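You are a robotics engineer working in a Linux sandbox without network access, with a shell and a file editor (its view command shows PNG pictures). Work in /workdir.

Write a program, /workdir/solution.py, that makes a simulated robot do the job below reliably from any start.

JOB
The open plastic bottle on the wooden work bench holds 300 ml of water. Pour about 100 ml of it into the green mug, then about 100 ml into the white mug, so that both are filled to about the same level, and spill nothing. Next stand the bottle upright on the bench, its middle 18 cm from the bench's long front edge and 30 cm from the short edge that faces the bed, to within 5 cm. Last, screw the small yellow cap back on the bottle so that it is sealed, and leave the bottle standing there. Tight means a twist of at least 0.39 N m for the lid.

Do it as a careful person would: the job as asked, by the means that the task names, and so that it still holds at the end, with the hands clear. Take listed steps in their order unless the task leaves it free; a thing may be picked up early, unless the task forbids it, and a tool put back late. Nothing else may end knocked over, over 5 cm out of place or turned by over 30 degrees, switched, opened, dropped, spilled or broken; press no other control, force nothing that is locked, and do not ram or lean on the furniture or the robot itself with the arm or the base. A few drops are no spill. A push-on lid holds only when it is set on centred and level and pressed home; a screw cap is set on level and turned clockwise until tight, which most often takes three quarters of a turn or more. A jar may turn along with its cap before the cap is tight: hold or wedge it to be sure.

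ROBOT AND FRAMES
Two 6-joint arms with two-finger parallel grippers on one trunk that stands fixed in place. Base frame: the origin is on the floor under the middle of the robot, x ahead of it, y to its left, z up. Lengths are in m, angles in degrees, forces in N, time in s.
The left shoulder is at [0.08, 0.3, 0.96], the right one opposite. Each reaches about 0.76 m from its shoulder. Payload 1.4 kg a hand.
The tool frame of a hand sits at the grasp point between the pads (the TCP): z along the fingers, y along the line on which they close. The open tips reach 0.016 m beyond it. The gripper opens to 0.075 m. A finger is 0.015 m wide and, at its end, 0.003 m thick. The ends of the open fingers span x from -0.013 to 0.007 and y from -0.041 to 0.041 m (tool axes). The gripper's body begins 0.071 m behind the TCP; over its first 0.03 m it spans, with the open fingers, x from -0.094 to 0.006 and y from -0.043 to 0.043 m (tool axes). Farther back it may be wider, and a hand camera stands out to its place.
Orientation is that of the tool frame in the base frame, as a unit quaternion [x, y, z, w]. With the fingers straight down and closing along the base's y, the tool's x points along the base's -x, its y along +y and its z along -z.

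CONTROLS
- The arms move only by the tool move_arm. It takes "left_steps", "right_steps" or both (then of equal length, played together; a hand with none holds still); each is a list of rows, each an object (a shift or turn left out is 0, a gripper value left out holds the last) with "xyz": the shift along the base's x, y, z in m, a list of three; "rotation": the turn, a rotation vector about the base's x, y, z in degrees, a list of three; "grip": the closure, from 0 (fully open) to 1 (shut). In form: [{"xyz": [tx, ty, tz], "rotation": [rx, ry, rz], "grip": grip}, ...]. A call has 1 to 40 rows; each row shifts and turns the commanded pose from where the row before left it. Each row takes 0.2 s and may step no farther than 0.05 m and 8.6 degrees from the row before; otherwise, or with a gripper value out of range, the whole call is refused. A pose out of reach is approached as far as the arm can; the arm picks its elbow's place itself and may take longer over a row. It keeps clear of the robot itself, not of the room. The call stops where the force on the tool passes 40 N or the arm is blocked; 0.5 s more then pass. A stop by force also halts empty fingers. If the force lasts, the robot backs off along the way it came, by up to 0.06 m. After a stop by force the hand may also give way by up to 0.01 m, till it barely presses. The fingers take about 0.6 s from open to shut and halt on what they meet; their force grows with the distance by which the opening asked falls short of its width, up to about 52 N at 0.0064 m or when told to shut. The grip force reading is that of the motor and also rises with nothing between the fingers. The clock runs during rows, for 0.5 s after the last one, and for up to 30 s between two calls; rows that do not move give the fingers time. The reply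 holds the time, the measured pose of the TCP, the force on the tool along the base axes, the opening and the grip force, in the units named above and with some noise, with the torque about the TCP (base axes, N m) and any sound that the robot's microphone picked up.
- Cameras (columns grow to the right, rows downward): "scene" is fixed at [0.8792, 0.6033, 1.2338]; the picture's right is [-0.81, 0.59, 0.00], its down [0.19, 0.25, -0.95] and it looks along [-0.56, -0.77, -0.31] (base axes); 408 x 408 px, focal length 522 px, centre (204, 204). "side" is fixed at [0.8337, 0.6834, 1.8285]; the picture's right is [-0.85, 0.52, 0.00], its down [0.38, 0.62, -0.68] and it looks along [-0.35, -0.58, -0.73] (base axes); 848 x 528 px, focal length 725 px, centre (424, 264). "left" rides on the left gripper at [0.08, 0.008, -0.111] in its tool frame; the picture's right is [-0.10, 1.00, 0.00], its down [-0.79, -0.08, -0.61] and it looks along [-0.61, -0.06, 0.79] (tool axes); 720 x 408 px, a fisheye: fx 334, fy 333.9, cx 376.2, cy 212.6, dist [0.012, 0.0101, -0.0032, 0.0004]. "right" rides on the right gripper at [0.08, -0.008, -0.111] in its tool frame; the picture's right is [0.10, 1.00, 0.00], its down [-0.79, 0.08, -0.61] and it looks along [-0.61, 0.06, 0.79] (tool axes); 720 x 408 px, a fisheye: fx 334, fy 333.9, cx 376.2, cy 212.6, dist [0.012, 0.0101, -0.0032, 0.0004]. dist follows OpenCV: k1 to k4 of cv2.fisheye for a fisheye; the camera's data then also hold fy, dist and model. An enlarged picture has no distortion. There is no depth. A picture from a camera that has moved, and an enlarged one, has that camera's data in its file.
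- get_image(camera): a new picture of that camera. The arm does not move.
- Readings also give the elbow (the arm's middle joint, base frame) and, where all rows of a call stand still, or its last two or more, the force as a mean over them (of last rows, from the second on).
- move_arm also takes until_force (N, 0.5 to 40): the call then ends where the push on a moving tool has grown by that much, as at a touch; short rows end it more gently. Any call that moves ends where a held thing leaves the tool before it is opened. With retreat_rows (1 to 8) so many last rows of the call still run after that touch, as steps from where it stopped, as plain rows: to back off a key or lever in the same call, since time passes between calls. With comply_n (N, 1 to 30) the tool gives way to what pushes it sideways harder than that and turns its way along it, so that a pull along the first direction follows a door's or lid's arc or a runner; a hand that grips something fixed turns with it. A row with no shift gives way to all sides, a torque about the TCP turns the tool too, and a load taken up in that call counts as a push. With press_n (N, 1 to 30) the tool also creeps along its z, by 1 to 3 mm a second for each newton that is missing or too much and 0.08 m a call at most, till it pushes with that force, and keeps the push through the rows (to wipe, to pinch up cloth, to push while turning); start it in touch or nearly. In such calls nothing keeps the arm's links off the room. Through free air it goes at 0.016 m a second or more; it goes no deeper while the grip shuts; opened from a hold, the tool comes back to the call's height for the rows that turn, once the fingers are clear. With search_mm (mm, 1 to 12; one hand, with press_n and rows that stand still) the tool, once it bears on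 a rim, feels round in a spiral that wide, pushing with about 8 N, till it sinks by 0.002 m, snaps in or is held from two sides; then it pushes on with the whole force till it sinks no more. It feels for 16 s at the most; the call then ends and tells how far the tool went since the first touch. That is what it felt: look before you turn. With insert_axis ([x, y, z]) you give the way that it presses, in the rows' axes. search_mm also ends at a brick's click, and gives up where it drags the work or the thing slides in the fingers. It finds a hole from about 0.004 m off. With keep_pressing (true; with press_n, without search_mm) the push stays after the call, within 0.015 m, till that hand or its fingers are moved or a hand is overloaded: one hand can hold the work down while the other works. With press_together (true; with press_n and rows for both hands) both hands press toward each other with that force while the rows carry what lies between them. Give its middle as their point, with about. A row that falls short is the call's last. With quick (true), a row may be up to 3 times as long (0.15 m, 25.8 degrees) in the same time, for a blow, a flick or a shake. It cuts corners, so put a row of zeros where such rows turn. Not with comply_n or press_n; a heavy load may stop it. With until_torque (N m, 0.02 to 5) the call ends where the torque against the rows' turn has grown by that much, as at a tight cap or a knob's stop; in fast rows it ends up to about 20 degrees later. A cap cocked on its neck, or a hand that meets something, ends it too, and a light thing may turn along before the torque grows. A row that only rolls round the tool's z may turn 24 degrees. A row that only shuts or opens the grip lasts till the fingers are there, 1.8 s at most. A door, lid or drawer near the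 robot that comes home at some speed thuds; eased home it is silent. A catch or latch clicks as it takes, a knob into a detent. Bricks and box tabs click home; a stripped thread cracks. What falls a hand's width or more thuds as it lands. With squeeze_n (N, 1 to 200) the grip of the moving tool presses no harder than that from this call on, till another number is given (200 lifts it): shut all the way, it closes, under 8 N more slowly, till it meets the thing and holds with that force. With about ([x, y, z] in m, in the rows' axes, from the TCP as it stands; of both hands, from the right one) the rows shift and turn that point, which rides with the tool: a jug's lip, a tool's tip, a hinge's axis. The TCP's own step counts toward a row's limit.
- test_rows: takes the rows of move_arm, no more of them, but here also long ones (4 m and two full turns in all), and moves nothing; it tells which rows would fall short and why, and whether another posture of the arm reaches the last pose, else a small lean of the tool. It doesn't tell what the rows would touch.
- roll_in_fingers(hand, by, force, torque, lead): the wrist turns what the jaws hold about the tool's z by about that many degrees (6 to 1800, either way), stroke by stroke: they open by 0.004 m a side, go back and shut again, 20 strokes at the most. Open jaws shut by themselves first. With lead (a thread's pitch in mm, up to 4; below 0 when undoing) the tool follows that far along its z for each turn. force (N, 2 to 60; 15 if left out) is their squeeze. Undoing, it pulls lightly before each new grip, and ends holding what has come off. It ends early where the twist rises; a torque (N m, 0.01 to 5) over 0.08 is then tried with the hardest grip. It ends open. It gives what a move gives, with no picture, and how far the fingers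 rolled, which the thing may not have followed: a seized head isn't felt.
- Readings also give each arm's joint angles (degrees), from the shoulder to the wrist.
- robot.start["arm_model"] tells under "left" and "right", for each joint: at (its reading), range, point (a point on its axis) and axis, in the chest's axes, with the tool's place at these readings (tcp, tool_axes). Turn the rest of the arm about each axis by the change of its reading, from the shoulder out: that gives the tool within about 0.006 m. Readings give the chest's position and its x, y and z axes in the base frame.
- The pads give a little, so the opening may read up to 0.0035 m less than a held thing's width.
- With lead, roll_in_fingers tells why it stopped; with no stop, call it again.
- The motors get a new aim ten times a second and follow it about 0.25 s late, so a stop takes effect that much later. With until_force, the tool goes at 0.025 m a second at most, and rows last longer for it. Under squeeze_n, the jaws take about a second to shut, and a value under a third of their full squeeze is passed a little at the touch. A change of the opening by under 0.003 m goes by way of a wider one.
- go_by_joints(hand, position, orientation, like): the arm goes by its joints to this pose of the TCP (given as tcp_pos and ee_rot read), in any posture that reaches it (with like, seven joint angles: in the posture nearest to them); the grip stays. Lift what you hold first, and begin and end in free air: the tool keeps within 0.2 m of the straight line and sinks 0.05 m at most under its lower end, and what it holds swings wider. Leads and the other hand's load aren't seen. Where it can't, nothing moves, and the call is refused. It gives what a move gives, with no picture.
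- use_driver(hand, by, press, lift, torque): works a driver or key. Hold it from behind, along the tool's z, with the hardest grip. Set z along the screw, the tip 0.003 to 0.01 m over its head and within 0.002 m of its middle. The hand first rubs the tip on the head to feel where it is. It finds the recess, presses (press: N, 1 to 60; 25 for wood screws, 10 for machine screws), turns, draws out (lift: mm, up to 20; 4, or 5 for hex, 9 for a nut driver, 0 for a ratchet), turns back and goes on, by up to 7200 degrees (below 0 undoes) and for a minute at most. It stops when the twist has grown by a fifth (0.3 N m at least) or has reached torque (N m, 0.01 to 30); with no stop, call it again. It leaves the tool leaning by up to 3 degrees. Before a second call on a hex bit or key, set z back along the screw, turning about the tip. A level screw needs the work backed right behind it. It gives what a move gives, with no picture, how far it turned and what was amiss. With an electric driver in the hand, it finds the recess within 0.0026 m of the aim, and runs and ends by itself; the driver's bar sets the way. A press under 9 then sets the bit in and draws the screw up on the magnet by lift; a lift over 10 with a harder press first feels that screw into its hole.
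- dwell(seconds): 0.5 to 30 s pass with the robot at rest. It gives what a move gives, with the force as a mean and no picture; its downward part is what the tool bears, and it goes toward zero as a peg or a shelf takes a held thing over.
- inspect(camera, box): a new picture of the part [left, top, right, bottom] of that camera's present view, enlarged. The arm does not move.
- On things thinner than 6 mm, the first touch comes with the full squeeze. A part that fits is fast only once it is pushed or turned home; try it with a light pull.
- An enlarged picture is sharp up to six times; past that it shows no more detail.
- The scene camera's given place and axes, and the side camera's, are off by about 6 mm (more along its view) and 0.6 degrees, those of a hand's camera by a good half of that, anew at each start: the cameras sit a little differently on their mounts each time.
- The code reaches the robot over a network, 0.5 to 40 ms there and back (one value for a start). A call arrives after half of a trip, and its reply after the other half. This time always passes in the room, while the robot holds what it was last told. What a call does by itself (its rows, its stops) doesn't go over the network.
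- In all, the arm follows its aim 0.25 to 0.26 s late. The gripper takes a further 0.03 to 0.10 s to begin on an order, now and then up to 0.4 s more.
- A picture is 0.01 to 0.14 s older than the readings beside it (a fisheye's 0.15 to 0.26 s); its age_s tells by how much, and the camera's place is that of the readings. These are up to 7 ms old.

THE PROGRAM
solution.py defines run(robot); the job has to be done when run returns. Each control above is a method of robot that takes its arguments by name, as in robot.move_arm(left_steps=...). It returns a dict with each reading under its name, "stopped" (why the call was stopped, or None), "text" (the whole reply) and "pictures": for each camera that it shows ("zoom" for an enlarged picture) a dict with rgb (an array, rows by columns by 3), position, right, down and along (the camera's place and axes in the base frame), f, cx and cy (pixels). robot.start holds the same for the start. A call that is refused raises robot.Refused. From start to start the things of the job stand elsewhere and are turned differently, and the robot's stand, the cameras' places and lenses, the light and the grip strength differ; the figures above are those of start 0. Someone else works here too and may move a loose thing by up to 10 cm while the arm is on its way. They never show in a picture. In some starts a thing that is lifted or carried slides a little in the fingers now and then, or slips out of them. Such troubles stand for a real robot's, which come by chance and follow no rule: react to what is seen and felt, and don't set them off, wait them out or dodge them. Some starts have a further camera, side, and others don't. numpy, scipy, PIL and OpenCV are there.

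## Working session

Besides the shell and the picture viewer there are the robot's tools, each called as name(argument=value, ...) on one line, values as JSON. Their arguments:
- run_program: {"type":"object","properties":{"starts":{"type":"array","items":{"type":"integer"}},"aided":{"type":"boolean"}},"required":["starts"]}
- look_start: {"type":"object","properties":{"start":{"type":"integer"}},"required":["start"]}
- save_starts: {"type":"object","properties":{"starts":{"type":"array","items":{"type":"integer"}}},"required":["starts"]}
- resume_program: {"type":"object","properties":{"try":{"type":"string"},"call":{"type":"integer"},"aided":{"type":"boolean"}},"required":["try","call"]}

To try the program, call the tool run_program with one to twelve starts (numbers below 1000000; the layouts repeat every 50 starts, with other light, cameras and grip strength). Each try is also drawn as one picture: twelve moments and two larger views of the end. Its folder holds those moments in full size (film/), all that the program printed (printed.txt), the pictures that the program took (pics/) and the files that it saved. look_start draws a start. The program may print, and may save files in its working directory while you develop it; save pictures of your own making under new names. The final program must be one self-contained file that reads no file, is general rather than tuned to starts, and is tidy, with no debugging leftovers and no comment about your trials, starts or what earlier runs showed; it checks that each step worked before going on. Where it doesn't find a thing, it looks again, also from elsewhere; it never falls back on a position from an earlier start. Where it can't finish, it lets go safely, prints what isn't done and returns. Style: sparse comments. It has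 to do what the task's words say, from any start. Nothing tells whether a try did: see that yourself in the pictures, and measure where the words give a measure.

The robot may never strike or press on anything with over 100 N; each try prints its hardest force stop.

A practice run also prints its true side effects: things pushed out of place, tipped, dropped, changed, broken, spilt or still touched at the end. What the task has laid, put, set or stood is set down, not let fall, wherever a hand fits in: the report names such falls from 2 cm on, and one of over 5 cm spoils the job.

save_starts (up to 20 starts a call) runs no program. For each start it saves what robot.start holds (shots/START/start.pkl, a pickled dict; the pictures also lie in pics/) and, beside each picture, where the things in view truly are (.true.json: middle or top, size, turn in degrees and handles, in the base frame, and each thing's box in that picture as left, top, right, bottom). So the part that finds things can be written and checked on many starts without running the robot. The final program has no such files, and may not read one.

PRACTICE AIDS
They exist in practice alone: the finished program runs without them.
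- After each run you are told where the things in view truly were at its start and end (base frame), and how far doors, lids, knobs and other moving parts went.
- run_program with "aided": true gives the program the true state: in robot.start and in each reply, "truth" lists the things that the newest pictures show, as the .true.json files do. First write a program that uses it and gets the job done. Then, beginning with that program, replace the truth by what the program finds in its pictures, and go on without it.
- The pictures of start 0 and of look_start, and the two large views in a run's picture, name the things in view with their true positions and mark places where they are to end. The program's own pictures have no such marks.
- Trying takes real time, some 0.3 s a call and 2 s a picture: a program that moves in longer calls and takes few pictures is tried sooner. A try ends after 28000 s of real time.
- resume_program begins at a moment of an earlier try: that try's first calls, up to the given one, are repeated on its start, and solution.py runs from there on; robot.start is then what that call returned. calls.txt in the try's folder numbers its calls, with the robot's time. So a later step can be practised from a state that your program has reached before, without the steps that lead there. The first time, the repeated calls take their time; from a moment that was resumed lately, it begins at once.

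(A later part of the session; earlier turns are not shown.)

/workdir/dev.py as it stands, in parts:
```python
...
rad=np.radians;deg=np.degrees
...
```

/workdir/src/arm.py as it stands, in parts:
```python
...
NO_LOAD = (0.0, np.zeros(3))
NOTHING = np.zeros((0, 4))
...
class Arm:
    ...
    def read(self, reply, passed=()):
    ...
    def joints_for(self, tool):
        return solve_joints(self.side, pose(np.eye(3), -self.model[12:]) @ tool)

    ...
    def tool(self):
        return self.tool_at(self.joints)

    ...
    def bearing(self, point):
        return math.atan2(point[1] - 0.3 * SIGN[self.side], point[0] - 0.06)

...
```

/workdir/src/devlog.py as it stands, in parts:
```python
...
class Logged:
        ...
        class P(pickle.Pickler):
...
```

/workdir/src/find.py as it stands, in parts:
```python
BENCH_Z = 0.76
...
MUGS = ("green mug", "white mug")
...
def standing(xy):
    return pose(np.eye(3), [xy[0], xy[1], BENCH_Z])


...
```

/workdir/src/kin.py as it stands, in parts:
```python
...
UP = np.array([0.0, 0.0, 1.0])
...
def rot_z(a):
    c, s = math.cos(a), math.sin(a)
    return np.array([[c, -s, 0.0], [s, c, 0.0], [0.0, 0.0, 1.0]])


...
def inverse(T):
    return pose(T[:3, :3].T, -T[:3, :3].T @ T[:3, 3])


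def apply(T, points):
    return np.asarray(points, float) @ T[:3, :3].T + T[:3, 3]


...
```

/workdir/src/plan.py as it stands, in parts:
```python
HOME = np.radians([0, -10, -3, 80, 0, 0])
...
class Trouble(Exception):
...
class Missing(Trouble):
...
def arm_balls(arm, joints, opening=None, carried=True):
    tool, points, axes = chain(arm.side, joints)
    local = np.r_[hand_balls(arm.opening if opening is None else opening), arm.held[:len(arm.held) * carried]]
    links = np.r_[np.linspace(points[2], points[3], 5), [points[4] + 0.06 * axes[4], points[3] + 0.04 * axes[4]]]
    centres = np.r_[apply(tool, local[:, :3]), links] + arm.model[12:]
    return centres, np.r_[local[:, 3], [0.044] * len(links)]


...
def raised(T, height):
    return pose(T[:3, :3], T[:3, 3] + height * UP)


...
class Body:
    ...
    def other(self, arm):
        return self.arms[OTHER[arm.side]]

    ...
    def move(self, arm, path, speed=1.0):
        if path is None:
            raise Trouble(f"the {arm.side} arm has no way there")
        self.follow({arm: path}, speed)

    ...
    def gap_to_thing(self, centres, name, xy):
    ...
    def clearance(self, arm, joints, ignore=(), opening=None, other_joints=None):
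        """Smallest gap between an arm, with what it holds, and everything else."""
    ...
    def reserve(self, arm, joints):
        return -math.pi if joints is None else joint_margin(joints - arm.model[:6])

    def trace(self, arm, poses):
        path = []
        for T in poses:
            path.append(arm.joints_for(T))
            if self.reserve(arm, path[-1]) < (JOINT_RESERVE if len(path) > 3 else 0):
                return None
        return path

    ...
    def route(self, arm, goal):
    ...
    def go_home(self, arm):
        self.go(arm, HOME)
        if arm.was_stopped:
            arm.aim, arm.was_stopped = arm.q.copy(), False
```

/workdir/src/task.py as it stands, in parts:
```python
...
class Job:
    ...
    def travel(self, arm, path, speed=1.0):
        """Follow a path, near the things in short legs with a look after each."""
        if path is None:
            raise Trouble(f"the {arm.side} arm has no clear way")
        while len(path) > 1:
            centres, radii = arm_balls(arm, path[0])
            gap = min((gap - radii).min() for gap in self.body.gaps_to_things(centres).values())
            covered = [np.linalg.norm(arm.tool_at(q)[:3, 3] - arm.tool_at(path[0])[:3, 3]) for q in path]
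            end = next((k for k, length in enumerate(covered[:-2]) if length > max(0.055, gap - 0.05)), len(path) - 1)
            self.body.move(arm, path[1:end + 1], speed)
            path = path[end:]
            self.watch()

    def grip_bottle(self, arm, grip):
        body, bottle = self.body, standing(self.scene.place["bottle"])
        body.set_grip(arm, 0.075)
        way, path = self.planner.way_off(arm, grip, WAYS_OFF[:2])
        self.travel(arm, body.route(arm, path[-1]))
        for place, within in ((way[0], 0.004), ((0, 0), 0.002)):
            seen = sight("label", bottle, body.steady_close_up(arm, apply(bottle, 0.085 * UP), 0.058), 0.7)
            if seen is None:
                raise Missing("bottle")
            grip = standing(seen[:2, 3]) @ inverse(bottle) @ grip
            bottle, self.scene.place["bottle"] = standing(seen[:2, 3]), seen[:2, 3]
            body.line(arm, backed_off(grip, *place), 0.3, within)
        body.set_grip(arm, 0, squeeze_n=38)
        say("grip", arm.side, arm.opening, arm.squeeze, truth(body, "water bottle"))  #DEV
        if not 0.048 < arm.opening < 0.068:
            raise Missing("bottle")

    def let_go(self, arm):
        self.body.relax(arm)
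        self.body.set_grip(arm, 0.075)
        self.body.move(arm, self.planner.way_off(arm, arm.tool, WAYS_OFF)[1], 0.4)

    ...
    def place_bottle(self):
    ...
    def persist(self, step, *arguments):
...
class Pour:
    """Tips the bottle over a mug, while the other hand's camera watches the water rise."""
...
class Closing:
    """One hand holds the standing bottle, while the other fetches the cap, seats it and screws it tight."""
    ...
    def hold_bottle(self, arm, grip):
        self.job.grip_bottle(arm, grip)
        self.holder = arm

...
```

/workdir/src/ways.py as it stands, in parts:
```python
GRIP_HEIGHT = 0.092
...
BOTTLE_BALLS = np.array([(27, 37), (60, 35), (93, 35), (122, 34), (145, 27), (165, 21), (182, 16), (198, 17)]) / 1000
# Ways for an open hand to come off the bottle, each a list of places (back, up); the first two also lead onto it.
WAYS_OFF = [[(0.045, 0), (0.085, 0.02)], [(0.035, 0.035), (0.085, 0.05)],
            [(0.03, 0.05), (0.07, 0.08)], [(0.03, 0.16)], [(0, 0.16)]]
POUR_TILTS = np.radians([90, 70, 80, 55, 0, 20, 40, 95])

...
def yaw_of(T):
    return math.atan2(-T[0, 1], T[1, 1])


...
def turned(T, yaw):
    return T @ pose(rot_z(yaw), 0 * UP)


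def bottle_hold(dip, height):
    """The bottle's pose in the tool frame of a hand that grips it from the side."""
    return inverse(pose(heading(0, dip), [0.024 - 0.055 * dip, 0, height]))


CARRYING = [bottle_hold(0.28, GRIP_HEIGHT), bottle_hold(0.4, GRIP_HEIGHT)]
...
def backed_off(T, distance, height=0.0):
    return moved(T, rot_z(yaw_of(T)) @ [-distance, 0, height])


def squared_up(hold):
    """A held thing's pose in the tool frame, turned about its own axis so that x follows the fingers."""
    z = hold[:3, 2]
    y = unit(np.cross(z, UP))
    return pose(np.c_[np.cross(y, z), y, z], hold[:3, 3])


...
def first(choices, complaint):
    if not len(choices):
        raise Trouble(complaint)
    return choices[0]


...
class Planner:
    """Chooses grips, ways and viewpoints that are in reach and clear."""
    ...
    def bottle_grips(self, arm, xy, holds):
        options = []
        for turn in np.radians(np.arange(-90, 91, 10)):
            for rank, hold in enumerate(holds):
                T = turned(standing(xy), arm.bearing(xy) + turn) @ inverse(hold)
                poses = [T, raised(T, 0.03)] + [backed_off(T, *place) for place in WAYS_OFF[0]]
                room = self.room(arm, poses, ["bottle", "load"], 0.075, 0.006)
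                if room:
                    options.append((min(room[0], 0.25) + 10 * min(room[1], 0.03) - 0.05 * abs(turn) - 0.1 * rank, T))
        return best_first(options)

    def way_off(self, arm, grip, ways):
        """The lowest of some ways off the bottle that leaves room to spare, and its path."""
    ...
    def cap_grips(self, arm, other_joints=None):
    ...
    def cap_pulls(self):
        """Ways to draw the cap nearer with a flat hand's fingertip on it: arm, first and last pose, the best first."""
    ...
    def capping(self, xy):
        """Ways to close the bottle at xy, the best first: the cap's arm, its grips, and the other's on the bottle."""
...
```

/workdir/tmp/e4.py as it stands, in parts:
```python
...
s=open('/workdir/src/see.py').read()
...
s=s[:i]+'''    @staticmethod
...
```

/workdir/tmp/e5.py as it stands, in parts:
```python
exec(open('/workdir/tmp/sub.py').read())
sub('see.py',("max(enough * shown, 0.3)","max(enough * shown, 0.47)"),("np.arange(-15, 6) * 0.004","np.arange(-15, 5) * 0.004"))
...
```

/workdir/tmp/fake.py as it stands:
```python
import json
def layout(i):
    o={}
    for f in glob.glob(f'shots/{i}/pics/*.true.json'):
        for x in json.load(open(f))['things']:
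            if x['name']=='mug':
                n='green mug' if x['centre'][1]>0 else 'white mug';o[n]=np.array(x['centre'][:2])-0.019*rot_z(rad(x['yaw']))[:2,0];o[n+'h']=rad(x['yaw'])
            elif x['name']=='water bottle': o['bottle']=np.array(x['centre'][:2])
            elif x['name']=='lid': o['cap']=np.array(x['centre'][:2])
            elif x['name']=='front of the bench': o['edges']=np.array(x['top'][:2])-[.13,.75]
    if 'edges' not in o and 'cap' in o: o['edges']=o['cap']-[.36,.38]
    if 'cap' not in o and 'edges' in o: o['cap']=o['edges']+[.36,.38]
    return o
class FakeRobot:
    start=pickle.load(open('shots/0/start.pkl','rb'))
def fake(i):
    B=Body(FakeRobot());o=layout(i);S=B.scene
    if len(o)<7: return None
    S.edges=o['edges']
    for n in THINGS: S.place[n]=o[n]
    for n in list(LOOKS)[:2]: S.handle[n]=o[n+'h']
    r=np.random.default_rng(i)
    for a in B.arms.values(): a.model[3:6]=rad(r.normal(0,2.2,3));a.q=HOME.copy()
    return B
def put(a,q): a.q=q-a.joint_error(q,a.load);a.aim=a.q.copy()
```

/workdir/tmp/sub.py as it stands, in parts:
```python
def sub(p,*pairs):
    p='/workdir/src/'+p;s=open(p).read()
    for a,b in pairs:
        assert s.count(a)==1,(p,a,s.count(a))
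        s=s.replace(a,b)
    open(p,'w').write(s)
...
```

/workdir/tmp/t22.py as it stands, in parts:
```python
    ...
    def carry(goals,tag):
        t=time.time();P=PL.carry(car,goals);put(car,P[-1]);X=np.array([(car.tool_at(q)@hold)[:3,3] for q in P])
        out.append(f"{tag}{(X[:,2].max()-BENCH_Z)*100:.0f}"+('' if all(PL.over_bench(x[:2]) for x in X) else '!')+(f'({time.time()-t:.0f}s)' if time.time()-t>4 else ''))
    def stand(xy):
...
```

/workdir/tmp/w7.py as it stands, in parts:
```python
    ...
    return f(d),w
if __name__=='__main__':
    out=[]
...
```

```bash
cd /workdir; cat > tmp/t31.py <<'EOF'
exec(open('dev.py').read());exec(open('tmp/fake.py').read())
B=fake(34);PL=Planner(B);S=B.scene
for a in B.arms.values(): a.model[:]=0
S.place['white mug']=np.array([0.4,-0.113])-0.019*rot_z(rad(22))[:2,0];xy=S.place['bottle']
for a in B.arms.values():
    print(a.side,len(PL.bottle_grips(a,xy,CARRYING)),deg(a.bearing(xy)))
    for turn in range(-100,101,10):
        o=[]
        for hold in CARRYING+[bottle_hold(0.55,GRIP_HEIGHT)]:
            T=turned(standing(xy),a.bearing(xy)+rad(turn))@inverse(hold);r=[]
            for pl in [(0,0),(0,0.03),(0.045,0),(0.085,0.02),(0.035,0.035),(0.085,0.05),(0.03,0.16)]:
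                q=a.joints_for(backed_off(T,*pl));r.append('   --  ' if q is None else f"{deg(B.reserve(a,q)):3.0f}/{1000*B.clearance(a,q,['bottle','other arm'],0.075):3.0f}")
            o.append(' '.join(r))
        print(f'{turn:4d}',' | '.join(o[:2]))
EOF
python3 tmp/t31.py
```

```text
left 0 -41.38027288904488
-100    --      --      --      --      --      --      --   |    --      --      --      --      --      --      --  
 -90    --      --      --      --      --      --      --   |    --      --      --      --      --      --      --  
 -80    --      --      --      --      --      --      --   |    --      --      --      --      --      --      --  
 -70  15/ -4  13/ 26    --      --      --      --      --   |   1/  1    --      --      --      --      --      --  
 -60  21/ -4  21/ 26  18/ 29  16/ 52  19/ 38  16/ 82  19/156 |  26/ -3  26/ 25  24/ 36  22/ 69  24/ 42  22/ 89   8/157
 -50  30/ -3  30/ 26  26/ 21  22/ 52  27/ 35  22/ 76  27/154 |  34/ -3  34/ 25  30/ 28  28/ 68  31/ 37  28/ 81  32/154
 -40  40/ -1  40/ 27  36/ 13  32/ 52  37/ 32  32/ 69  37/152 |  43/ -1  43/ 25  39/ 19  36/ 59  40/ 33  36/ 73  41/152
 -30  51/  1  51/ 29  47/  5  44/ 43  49/ 31  44/ 62  49/152 |  53/ -1  53/ 26  50/ 10  47/ 49  51/ 31  47/ 66  51/151
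 -20  46/  4  51/ 31  40/ -2  40/ 34  48/ 31  46/ 55  61/151 |  59/  2  64/ 29  54/  1  53/ 39  61/ 30  55/ 58  63/150
 -10  43/  4  48/ 34  36/ -4  35/ 25  44/ 31  42/ 50  71/142 |  55/  6  61/ 31  49/ -5  48/ 30  57/ 30  50/ 51  75/149
   0  42/  6  47/ 34  35/ -4  34/ 19  43/ 31  41/ 42  70/128 |  54/  7  60/ 34  48/ -5  47/ 22  56/ 30  48/ 42  76/146
  10  43/  5  48/ 33  36/ -4  35/ 12  44/ 32  42/ 38  71/115 |  55/  9  61/ 38  49/ -5  48/ 10  57/ 30  50/ 36  75/133
  20  46/  7  51/ 23  40/ -1  40/  8  48/ 34  46/ 36  61/103 |  59/ 11  64/ 29  54/ -5  53/  5  61/ 31  55/ 35  63/122
  30  51/  3  51/  3  47/ -0  44/  7  49/ 24  44/ 36  49/ 94 |  53/  8  53/  8  50/ -1  47/  5  51/ 32  47/ 35  51/113
  40  40/-18  40/-18  36/  0  32/  9  37/  5  32/ 37  37/ 89 |  43/-12  43/-12  39/  4  36/  5  40/ 15  36/ 35  41/108
  50  30/-38  30/-38  26/ -1  22/ 11  27/ -9  22/ 39  27/ 87 |  34/-30  34/-26  30/  7  28/  9  31/  2  28/ 36  32/105
  60  21/-48  21/-43  18/ -5  16/ 16  19/-13  16/ 37  19/ 87 |  26/-37  26/-26  24/  3  22/ 13  24/ -2  22/ 39   8/105
  70  15/-32  13/-32    --      --      --      --      --   |   1/-25    --      --      --      --      --      --  
  80    --      --      --      --      --      --      --   |    --      --      --      --      --      --      --  
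  90    --      --      --      --      --      --      --   |    --      --      --      --      --      --      --  
 100    --      --      --      --      --      --      --   |    --      --      --      --      --      --      --  
right 0 26.196763819037848
-100    --      --      --      --      --      --      --   |    --      --      --      --      --      --      --  
 -90    --      --      --      --      --      --      --   |    --      --      --      --      --      --      --  
 -80   3/  4  -2/ 33 -23/ -4    --   -24/ 31    --      --   |  11/  5   5/ 31  -7/ -5    --   -10/ 30    --      --  
 -70  14/  6  14/ 35  14/ -4   4/ 20  14/ 31  -2/ 44   4/132 |  21/  7  21/ 33  21/ -5  11/ 23  21/ 30   6/ 44   2/149
 -60  19/  6  19/ 34  16/ -4  14/ 13  17/ 32  14/ 39  17/118 |  25/  8  25/ 37  22/ -5  21/ 13  23/ 30  21/ 37  23/136
 -50  27/  6  27/ 28  23/ -1  19/  8  24/ 33  19/ 37  24/106 |  32/ 10  32/ 34  28/ -5  25/  5  29/ 30  25/ 35  29/124
 -40  38/  8  38/  8  33/ -0  28/  7  34/ 28  28/ 36  34/ 96 |  41/ 13  41/ 13  36/ -1  32/  5  37/ 33  32/ 35  38/115
 -30  38/-13  44/-13  35/ -0  34/  8  42/  9  35/ 36  46/ 90 |  51/ -7  51/ -7  42/  3  37/  5  46/ 18  39/ 35  49/109
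 -20  32/-34  39/-34  28/  2  26/ 10  37/ -6  28/ 39  50/ 87 |  46/-26  48/-26  37/  6  30/  8  40/  4  32/ 35  56/106
 -10  29/-48  36/-43  23/ -5  22/ 16  34/-13  23/ 37  47/ 87 |  43/-37  45/-26  33/  3  25/ 14  37/ -2  27/ 40  53/105
   0  28/-37  35/-37  22/  0  20/ 11  32/ -8  22/ 39  46/ 87 |  42/-29  44/-26  32/  5  23/  9  36/  3  26/ 36  52/105
  10  29/-17  36/-17  23/ -0  22/  9  34/  6  23/ 37  47/ 89 |  43/-11  45/-11  33/ -1  25/  5  37/ 16  27/ 35  53/108
  20  32/  4  39/  4  28/ -1  26/  7  37/ 25  28/ 36  50/ 95 |  46/ 10  48/ 10  37/ -5  30/  5  40/ 31  32/ 35  56/114
  30  38/  6  44/ 25  35/ -4  34/  8  42/ 32  35/ 36  46/104 |  51/  9  51/ 31  42/ -5  37/  5  46/ 30  39/ 35  49/123
  40  38/  5  38/ 33  33/ -4  28/ 12  34/ 31  28/ 38  34/116 |  41/  7  41/ 34  36/ -5  32/ 11  37/ 30  32/ 37  38/134
  50  27/  4  27/ 34  23/ -4  19/ 21  24/ 31  19/ 43  24/129 |  32/  6  32/ 31  28/ -5  25/ 23  29/ 30  25/ 42  29/147
  60  19/  4  19/ 31  16/ -2  14/ 34  17/ 31  14/ 50  17/144 |  25/  2  25/ 29  22/  1  21/ 36  23/ 30  21/ 51  23/149
  70  14/  1  14/ 29  14/  5   4/ 43  14/ 31  -2/ 60   4/151 |  21/ -1  21/ 26  21/ 10  11/ 49  21/ 31   6/ 62   2/150
  80   3/ -1  -2/ 27 -23/ 13    --   -24/ 32    --      --   |  11/ -1   5/ 25  -7/ 19    --   -10/ 33    --      --  
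  90    --      --      --      --      --      --      --   |    --      --      --      --      --      --      --  
 100    --      --      --      --      --      --      --   |    --      --      --      --      --      --      --  
```

View /workdir/runs/030_start13834/film.png

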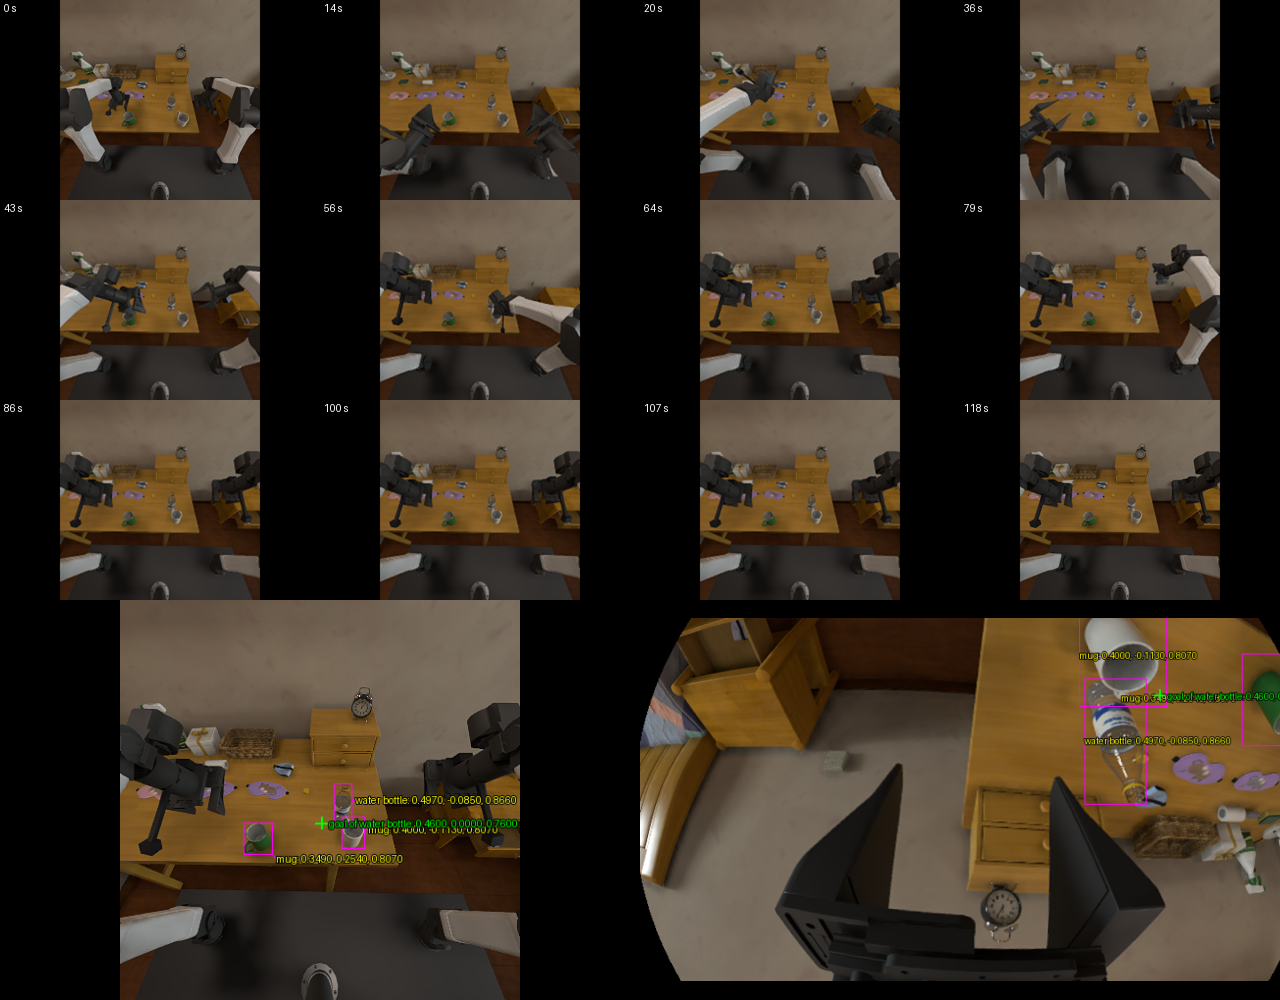

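```bash
cd /workdir && python3 - <<'EOF'
exec(open('/workdir/tmp/sub.py').read())
sub('ways.py',('''                poses = [T, raised(T, 0.03)] + [backed_off(T, *place) for place in WAYS_OFF[0]]
                room = self.room(arm, poses, ["bottle", "load"], 0.075, 0.006)
                if room:
                    options.append((min(room[0], 0.25) + 10 * min(room[1], 0.03) - 0.05 * abs(turn) - 0.1 * rank, T))
''','''                ways = [[T, raised(T, 0.03)] + [backed_off(T, *place) for place in way] for way in WAYS_ON]
                rooms = [self.room(arm, poses, ["bottle", "load"], 0.075, 0.006) for poses in ways]
                merits = [min(reserve, 0.25) + 10 * min(gap, 0.03) for reserve, gap in filter(None, rooms)]
                if merits:
                    options.append((max(merits) - 0.05 * abs(turn) - 0.1 * rank, T))
'''),
('''# Ways for an open hand to come off the bottle, each a list of places (back, up); the first two also lead onto it.
WAYS_OFF = [[(0.045, 0), (0.085, 0.02)], [(0.035, 0.035), (0.085, 0.05)],
            [(0.03, 0.05), (0.07, 0.08)], [(0.03, 0.16)], [(0, 0.16)]]
''','''# Ways of an open hand onto and off the bottle, each as places (back, up) from the grip outward.
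WAYS_ON = [[(0.045, 0), (0.085, 0.02)], [(0.035, 0.035), (0.085, 0.05)]]
WAYS_OFF = [*WAYS_ON, [(0.03, 0.05), (0.07, 0.08)], [(0.03, 0.16)], [(0, 0.16)]]
'''))
sub('task.py',('WAYS_OFF[:2]','WAYS_ON'))
EOF
cat > tmp/t32.py <<'EOF'
# Monte Carlo: whole plan with one thing moved at a random stage. args: first, step, last
exec(open('dev.py').read());exec(open('tmp/fake.py').read());say=lambda *a:0;truth=say
class SimJob(Job):
    def __init__(s,B,stage,mover):
        s.body=B;s.scene=B.scene;s.planner=Planner(B);s.arms=list(B.arms.values());s.poured=dict.fromkeys(MUGS,0.0);s.carrier=s.hold=None;s.closing=Closing(s);s.out=[];s.n=0;s.stage=stage;s.mover=mover
        B.move=s.move;B.set_grip=lambda a,o,**k:setattr(a,'opening',o);B.settle=lambda *a,**k:0;B.robot.checkpoint=say;s.least=1
    def move(s,a,P,speed=1):
        if P is None: raise Trouble('no way there')
        put(a,P[-1])
    def travel(s,a,P,speed=1):
        if P is None: raise Trouble('no clear way')
        s.n+=1
        if s.n==s.stage: put(a,P[len(P)//3]);s.mover(s);raise Missing('x')
        put(a,P[-1])
    def look_again(s,*n):
        for a in s.free_arms: s.body.go_home(a)
    def check_hold(s): pass
    def grip_bottle(s,a,grip):
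        B=s.body;a.opening=0.075;way,path=s.planner.way_off(a,grip,WAYS_ON);s.travel(a,B.route(a,path[-1]));put(a,path[0])
        s.least=min(s.least,*[B.clearance(a,q,['bottle']) for q in path]);a.opening=0.059;s.out.append(f"{a.side[0]}{1000*(grip[2,3]-BENCH_Z):.0f}")
    def put_down(s,upright=True):
        a=s.carrier;h=squared_up(s.hold);T=turned(standing(apply(a.tool@h,GRIP_HEIGHT*UP)),yaw_of(a.tool))@inverse(h);s.move(a,s.body.trace(a,[T]))
        s.scene.place['bottle']=(T@h)[:2,3];s.carrier,a.load,a.held=None,NO_LOAD,NOTHING;put(a,a.joints_for(T));s.let_go(a);s.look_again()
def pour_run(s,portion): s.job.poured[s.name]=100;s.job.out.append('P')
Pour.run=pour_run
def close(job):
    job.place_bottle();PL=job.planner;xy=job.scene.place['bottle']
    if not any(PL.cap_grips(a) for a in job.arms):
        a,T0,T1=first(PL.cap_pulls(),'no pull');job.scene.place['cap']=job.scene.place['cap']+0.8*(T1-T0)[:2,3];job.out.append('pull')
    a,g,T=first(PL.capping(xy),'no capping');job.closing.hold_bottle(job.body.other(a),T);job.travel(a,job.body.route(a,a.joints_for(backed_off(g[0],0.01,0.05))))
def case(seed):
    r=np.random.default_rng(seed);B=fake(seed%50);S=B.scene
    for a in B.arms.values(): a.model[3:6]=rad(r.normal(0,2.2,3));put(a,HOME)
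    def mover(job):
        n=r.choice([x for x in KINDS if x in S.place])
        for _ in range(100):
            xy=S.place[n]+r.uniform(.05,.1)*rot_z(r.uniform(0,7))[:2,0];mid=lambda m,p:p+0.019*rot_z(S.handle[m])[:2,0] if m in MUGS else p
            R={'bottle':.035,'cap':.02};c=mid(n,xy);rr=R.get(n,.06)
            if (c-S.edges).min()>rr and (c-S.edges)[0]<0.44-rr and all(np.linalg.norm(c-mid(m,p))>rr+R.get(m,.06) for m,p in S.place.items() if m!=n) and all((B.gap_to_thing(arm_balls(a,a.joints)[0],n,xy)-arm_balls(a,a.joints)[1]).min()>0.02 for a in job.arms): S.place[n]=xy;job.out.append(f'<{n} g{100*np.linalg.norm(xy-S.goal):.0f}>');return
    job=SimJob(B,r.choice([1,1,2,2,3,4,5,6]),mover);t=time.time();res='ok'
    import io,contextlib;f=io.StringIO()
    try:
        with contextlib.redirect_stdout(f):
            for st in [(job.fill,MUGS[0]),(job.fill,MUGS[1]),(job.place_bottle,),(close,job)]: job.persist(*st)
    except Trouble as e: res='FAIL'
    tr=[l[9:] for l in f.getvalue().split('\n') if l and 'the x' not in l]
    print(seed,res,' '.join(job.out[:12]),f'gap{1000*job.least:.0f}',sorted(set(tr)),f'{time.time()-t:.0f}s',flush=True);return job
KINDS=MUGS if len(sys.argv)<5 else ['bottle','cap']
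if __name__=='__main__':
    for seed in range(int(sys.argv[1]),int(sys.argv[3]),int(sys.argv[2])): case(seed)
EOF
(timeout 560 python3 tmp/t32.py 0 2 400 > tmp/mc0.txt 2>&1 &  timeout 560 python3 tmp/t32.py 1 2 400 > tmp/mc1.txt 2>&1; wait); cat tmp/mc?.txt | wc -l; head -3 tmp/mc0.txt; grep -hv '\[\]' tmp/mc?.txt | cut -c1-220 | head -30
```

```text
54
Traceback (most recent call last):
  File "/workdir/src/task.py", line 294, in persist
    return step(*arguments)
Traceback (most recent call last):
  File "/workdir/src/task.py", line 294, in persist
    return step(*arguments)
  File "/workdir/src/task.py", line 250, in fill
    self.take_bottle(arm)
    ~~~~~~~~~~~~~~~~^^^^^
  File "/workdir/src/task.py", line 161, in take_bottle
    self.stand_bottle(self.planner.resting_place(near, [(each, self.hold_for(each)) for each in self.arms]))
    ~~~~~~~~~~~~~~~~~^^^^^^^^^^^^^^^^^^^^^^^^^^^^^^^^^^^^^^^^^^^^^^^^^^^^^^^^^^^^^^^^^^^^^^^^^^^^^^^^^^^^^^^
  File "/workdir/src/task.py", line 204, in stand_bottle
    self.travel(self.carrier, self.way_down(xy), 0.6)
    ~~~~~~~~~~~^^^^^^^^^^^^^^^^^^^^^^^^^^^^^^^^^^^^^^
  File "/workdir/tmp/t32.py", line 13, in travel
    if s.n==s.stage: put(a,P[len(P)//3]);s.mover(s);raise Missing('x')
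                                                    ^^^^^^^^^^^^^^^^^^
Missing: the x does not show where it was

During handling of the above exception, another exception occurred:

Traceback (most recent call last):
  File "/workdir/tmp/t32.py", line 50, in <module>
    for seed in range(int(sys.argv[1]),int(sys.argv[3]),int(sys.argv[2])): case(seed)
                                                                           ~~~~^^^^^^
  File "/workdir/tmp/t32.py", line 44, in case
    for st in [(job.fill,MUGS[0]),(job.fill,MUGS[1]),(job.place_bottle,),(close,job)]: job.persist(*st)
                                                                                       ~~~~~~~~~~~^^^^^
  File "/workdir/src/task.py", line 297, in persist
    say("TROUBLE", len(self.body.robot.log), self.body.reply["time"], error)  #DEV
                       ^^^^^^^^^^^^^^^^^^^
AttributeError: 'FakeRobot' object has no attribute 'log'
```

```bash
cd /workdir && ls && ls src tmp | head -100 && cat tmp/t32.py && wc -l src/* solution.py
```

```text
__pycache__
build.sh
ck.sh
dev.py
final.sh
lay.py
mont.py
pics
runs
shots
solution.py
src
start0
tmp
src:
arm.py
devlog.py
find.py
kin.py
pic.py
plan.py
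see.py
task.py
ways.py

tmp:
R.npy
__pycache__
a.jpg
b.jpg
base.py
c1.py
ck.py
design.py
e1.py
e2.py
e3.py
e4.py
e5.py
exp1.py
exp2.py
exp3.py
exp4.py
exp5.py
exp6.py
exp7.py
exp8.py
exp9.py
f1.py
fake.py
final.py
fit.py
fit2.py
fit3.py
gap.py
geo.py
h1.py
h2.py
h3.py
h4.py
h5.py
h6.py
h7.py
hold_023_start202.pkl
hold_023_start207.pkl
hold_023_start211.pkl
hold_023_start213.pkl
hold_023_start219.pkl
hold_023_start224.pkl
hold_023_start229.pkl
hold_023_start236.pkl
hold_023_start245.pkl
hold_023_start248.pkl
lg.py
lint.py
m.png
m1.png
m2.png
m3.png
mask_left.png
mask_right.png
mc0.txt
mc1.txt
moved.txt
mv.py
mv2.py
n1.py
n2.py
n3.py
near.py
near2.py
nopour.py
o0
o0.txt
o1
o1.txt
o2
pic_sift.py
prof.pkl
prof2.pkl
s1.py
s2.py
s3.py
seat.py
sfm.py
src_021
src_023
src_024
src_025
src_026
src_027
src_028
src_v1
sub.py
# Monte Carlo: whole plan with one thing moved at a random stage. args: first, step, last
exec(open('dev.py').read());exec(open('tmp/fake.py').read());say=lambda *a:0;truth=say
class SimJob(Job):
    def __init__(s,B,stage,mover):
        s.body=B;s.scene=B.scene;s.planner=Planner(B);s.arms=list(B.arms.values());s.poured=dict.fromkeys(MUGS,0.0);s.carrier=s.hold=None;s.closing=Closing(s);s.out=[];s.n=0;s.stage=stage;s.mover=mover
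        B.move=s.move;B.set_grip=lambda a,o,**k:setattr(a,'opening',o);B.settle=lambda *a,**k:0;B.robot.checkpoint=say;s.least=1
    def move(s,a,P,speed=1):
        if P is None: raise Trouble('no way there')
        put(a,P[-1])
    def travel(s,a,P,speed=1):
        if P is None: raise Trouble('no clear way')
        s.n+=1
        if s.n==s.stage: put(a,P[len(P)//3]);s.mover(s);raise Missing('x')
        put(a,P[-1])
    def look_again(s,*n):
        for a in s.free_arms: s.body.go_home(a)
    def check_hold(s): pass
    def grip_bottle(s,a,grip):
        B=s.body;a.opening=0.075;way,path=s.planner.way_off(a,grip,WAYS_ON);s.travel(a,B.route(a,path[-1]));put(a,path[0])
        s.least=min(s.least,*[B.clearance(a,q,['bottle']) for q in path]);a.opening=0.059;s.out.append(f"{a.side[0]}{1000*(grip[2,3]-BENCH_Z):.0f}")
    def put_down(s,upright=True):
        a=s.carrier;h=squared_up(s.hold);T=turned(standing(apply(a.tool@h,GRIP_HEIGHT*UP)),yaw_of(a.tool))@inverse(h);s.move(a,s.body.trace(a,[T]))
        s.scene.place['bottle']=(T@h)[:2,3];s.carrier,a.load,a.held=None,NO_LOAD,NOTHING;put(a,a.joints_for(T));s.let_go(a);s.look_again()
def pour_run(s,portion): s.job.poured[s.name]=100;s.job.out.append('P')
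Pour.run=pour_run
def close(job):
    job.place_bottle();PL=job.planner;xy=job.scene.place['bottle']
    if not any(PL.cap_grips(a) for a in job.arms):
        a,T0,T1=first(PL.cap_pulls(),'no pull');job.scene.place['cap']=job.scene.place['cap']+0.8*(T1-T0)[:2,3];job.out.append('pull')
    a,g,T=first(PL.capping(xy),'no capping');job.closing.hold_bottle(job.body.other(a),T);job.travel(a,job.body.route(a,a.joints_for(backed_off(g[0],0.01,0.05))))
def case(seed):
    r=np.random.default_rng(seed);B=fake(seed%50);S=B.scene
    for a in B.arms.values(): a.model[3:6]=rad(r.normal(0,2.2,3));put(a,HOME)
    def mover(job):
        n=r.choice([x for x in KINDS if x in S.place])
        for _ in range(100):
            xy=S.place[n]+r.uniform(.05,.1)*rot_z(r.uniform(0,7))[:2,0];mid=lambda m,p:p+0.019*rot_z(S.handle[m])[:2,0] if m in MUGS else p
            R={'bottle':.035,'cap':.02};c=mid(n,xy);rr=R.get(n,.06)
            if (c-S.edges).min()>rr and (c-S.edges)[0]<0.44-rr and all(np.linalg.norm(c-mid(m,p))>rr+R.get(m,.06) for m,p in S.place.items() if m!=n) and all((B.gap_to_thing(arm_balls(a,a.joints)[0],n,xy)-arm_balls(a,a.joints)[1]).min()>0.02 for a in job.arms): S.place[n]=xy;job.out.append(f'<{n} g{100*np.linalg.norm(xy-S.goal):.0f}>');return
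    job=SimJob(B,r.choice([1,1,2,2,3,4,5,6]),mover);t=time.time();res='ok'
    import io,contextlib;f=io.StringIO()
    try:
        with contextlib.redirect_stdout(f):
            for st in [(job.fill,MUGS[0]),(job.fill,MUGS[1]),(job.place_bottle,),(close,job)]: job.persist(*st)
    except Trouble as e: res='FAIL'
    tr=[l[9:] for l in f.getvalue().split('\n') if l and 'the x' not in l]
    print(seed,res,' '.join(job.out[:12]),f'gap{1000*job.least:.0f}',sorted(set(tr)),f'{time.time()-t:.0f}s',flush=True);return job
KINDS=MUGS if len(sys.argv)<5 else ['bottle','cap']
if __name__=='__main__':
    for seed in range(int(sys.argv[1]),int(sys.argv[3]),int(sys.argv[2])): case(seed)
   100 src/arm.py
    54 src/devlog.py
   339 src/find.py
   133 src/kin.py
   174 src/pic.py
   311 src/plan.py
    86 src/see.py
   633 src/task.py
   283 src/ways.py
  2019 solution.py
  4132 total
```

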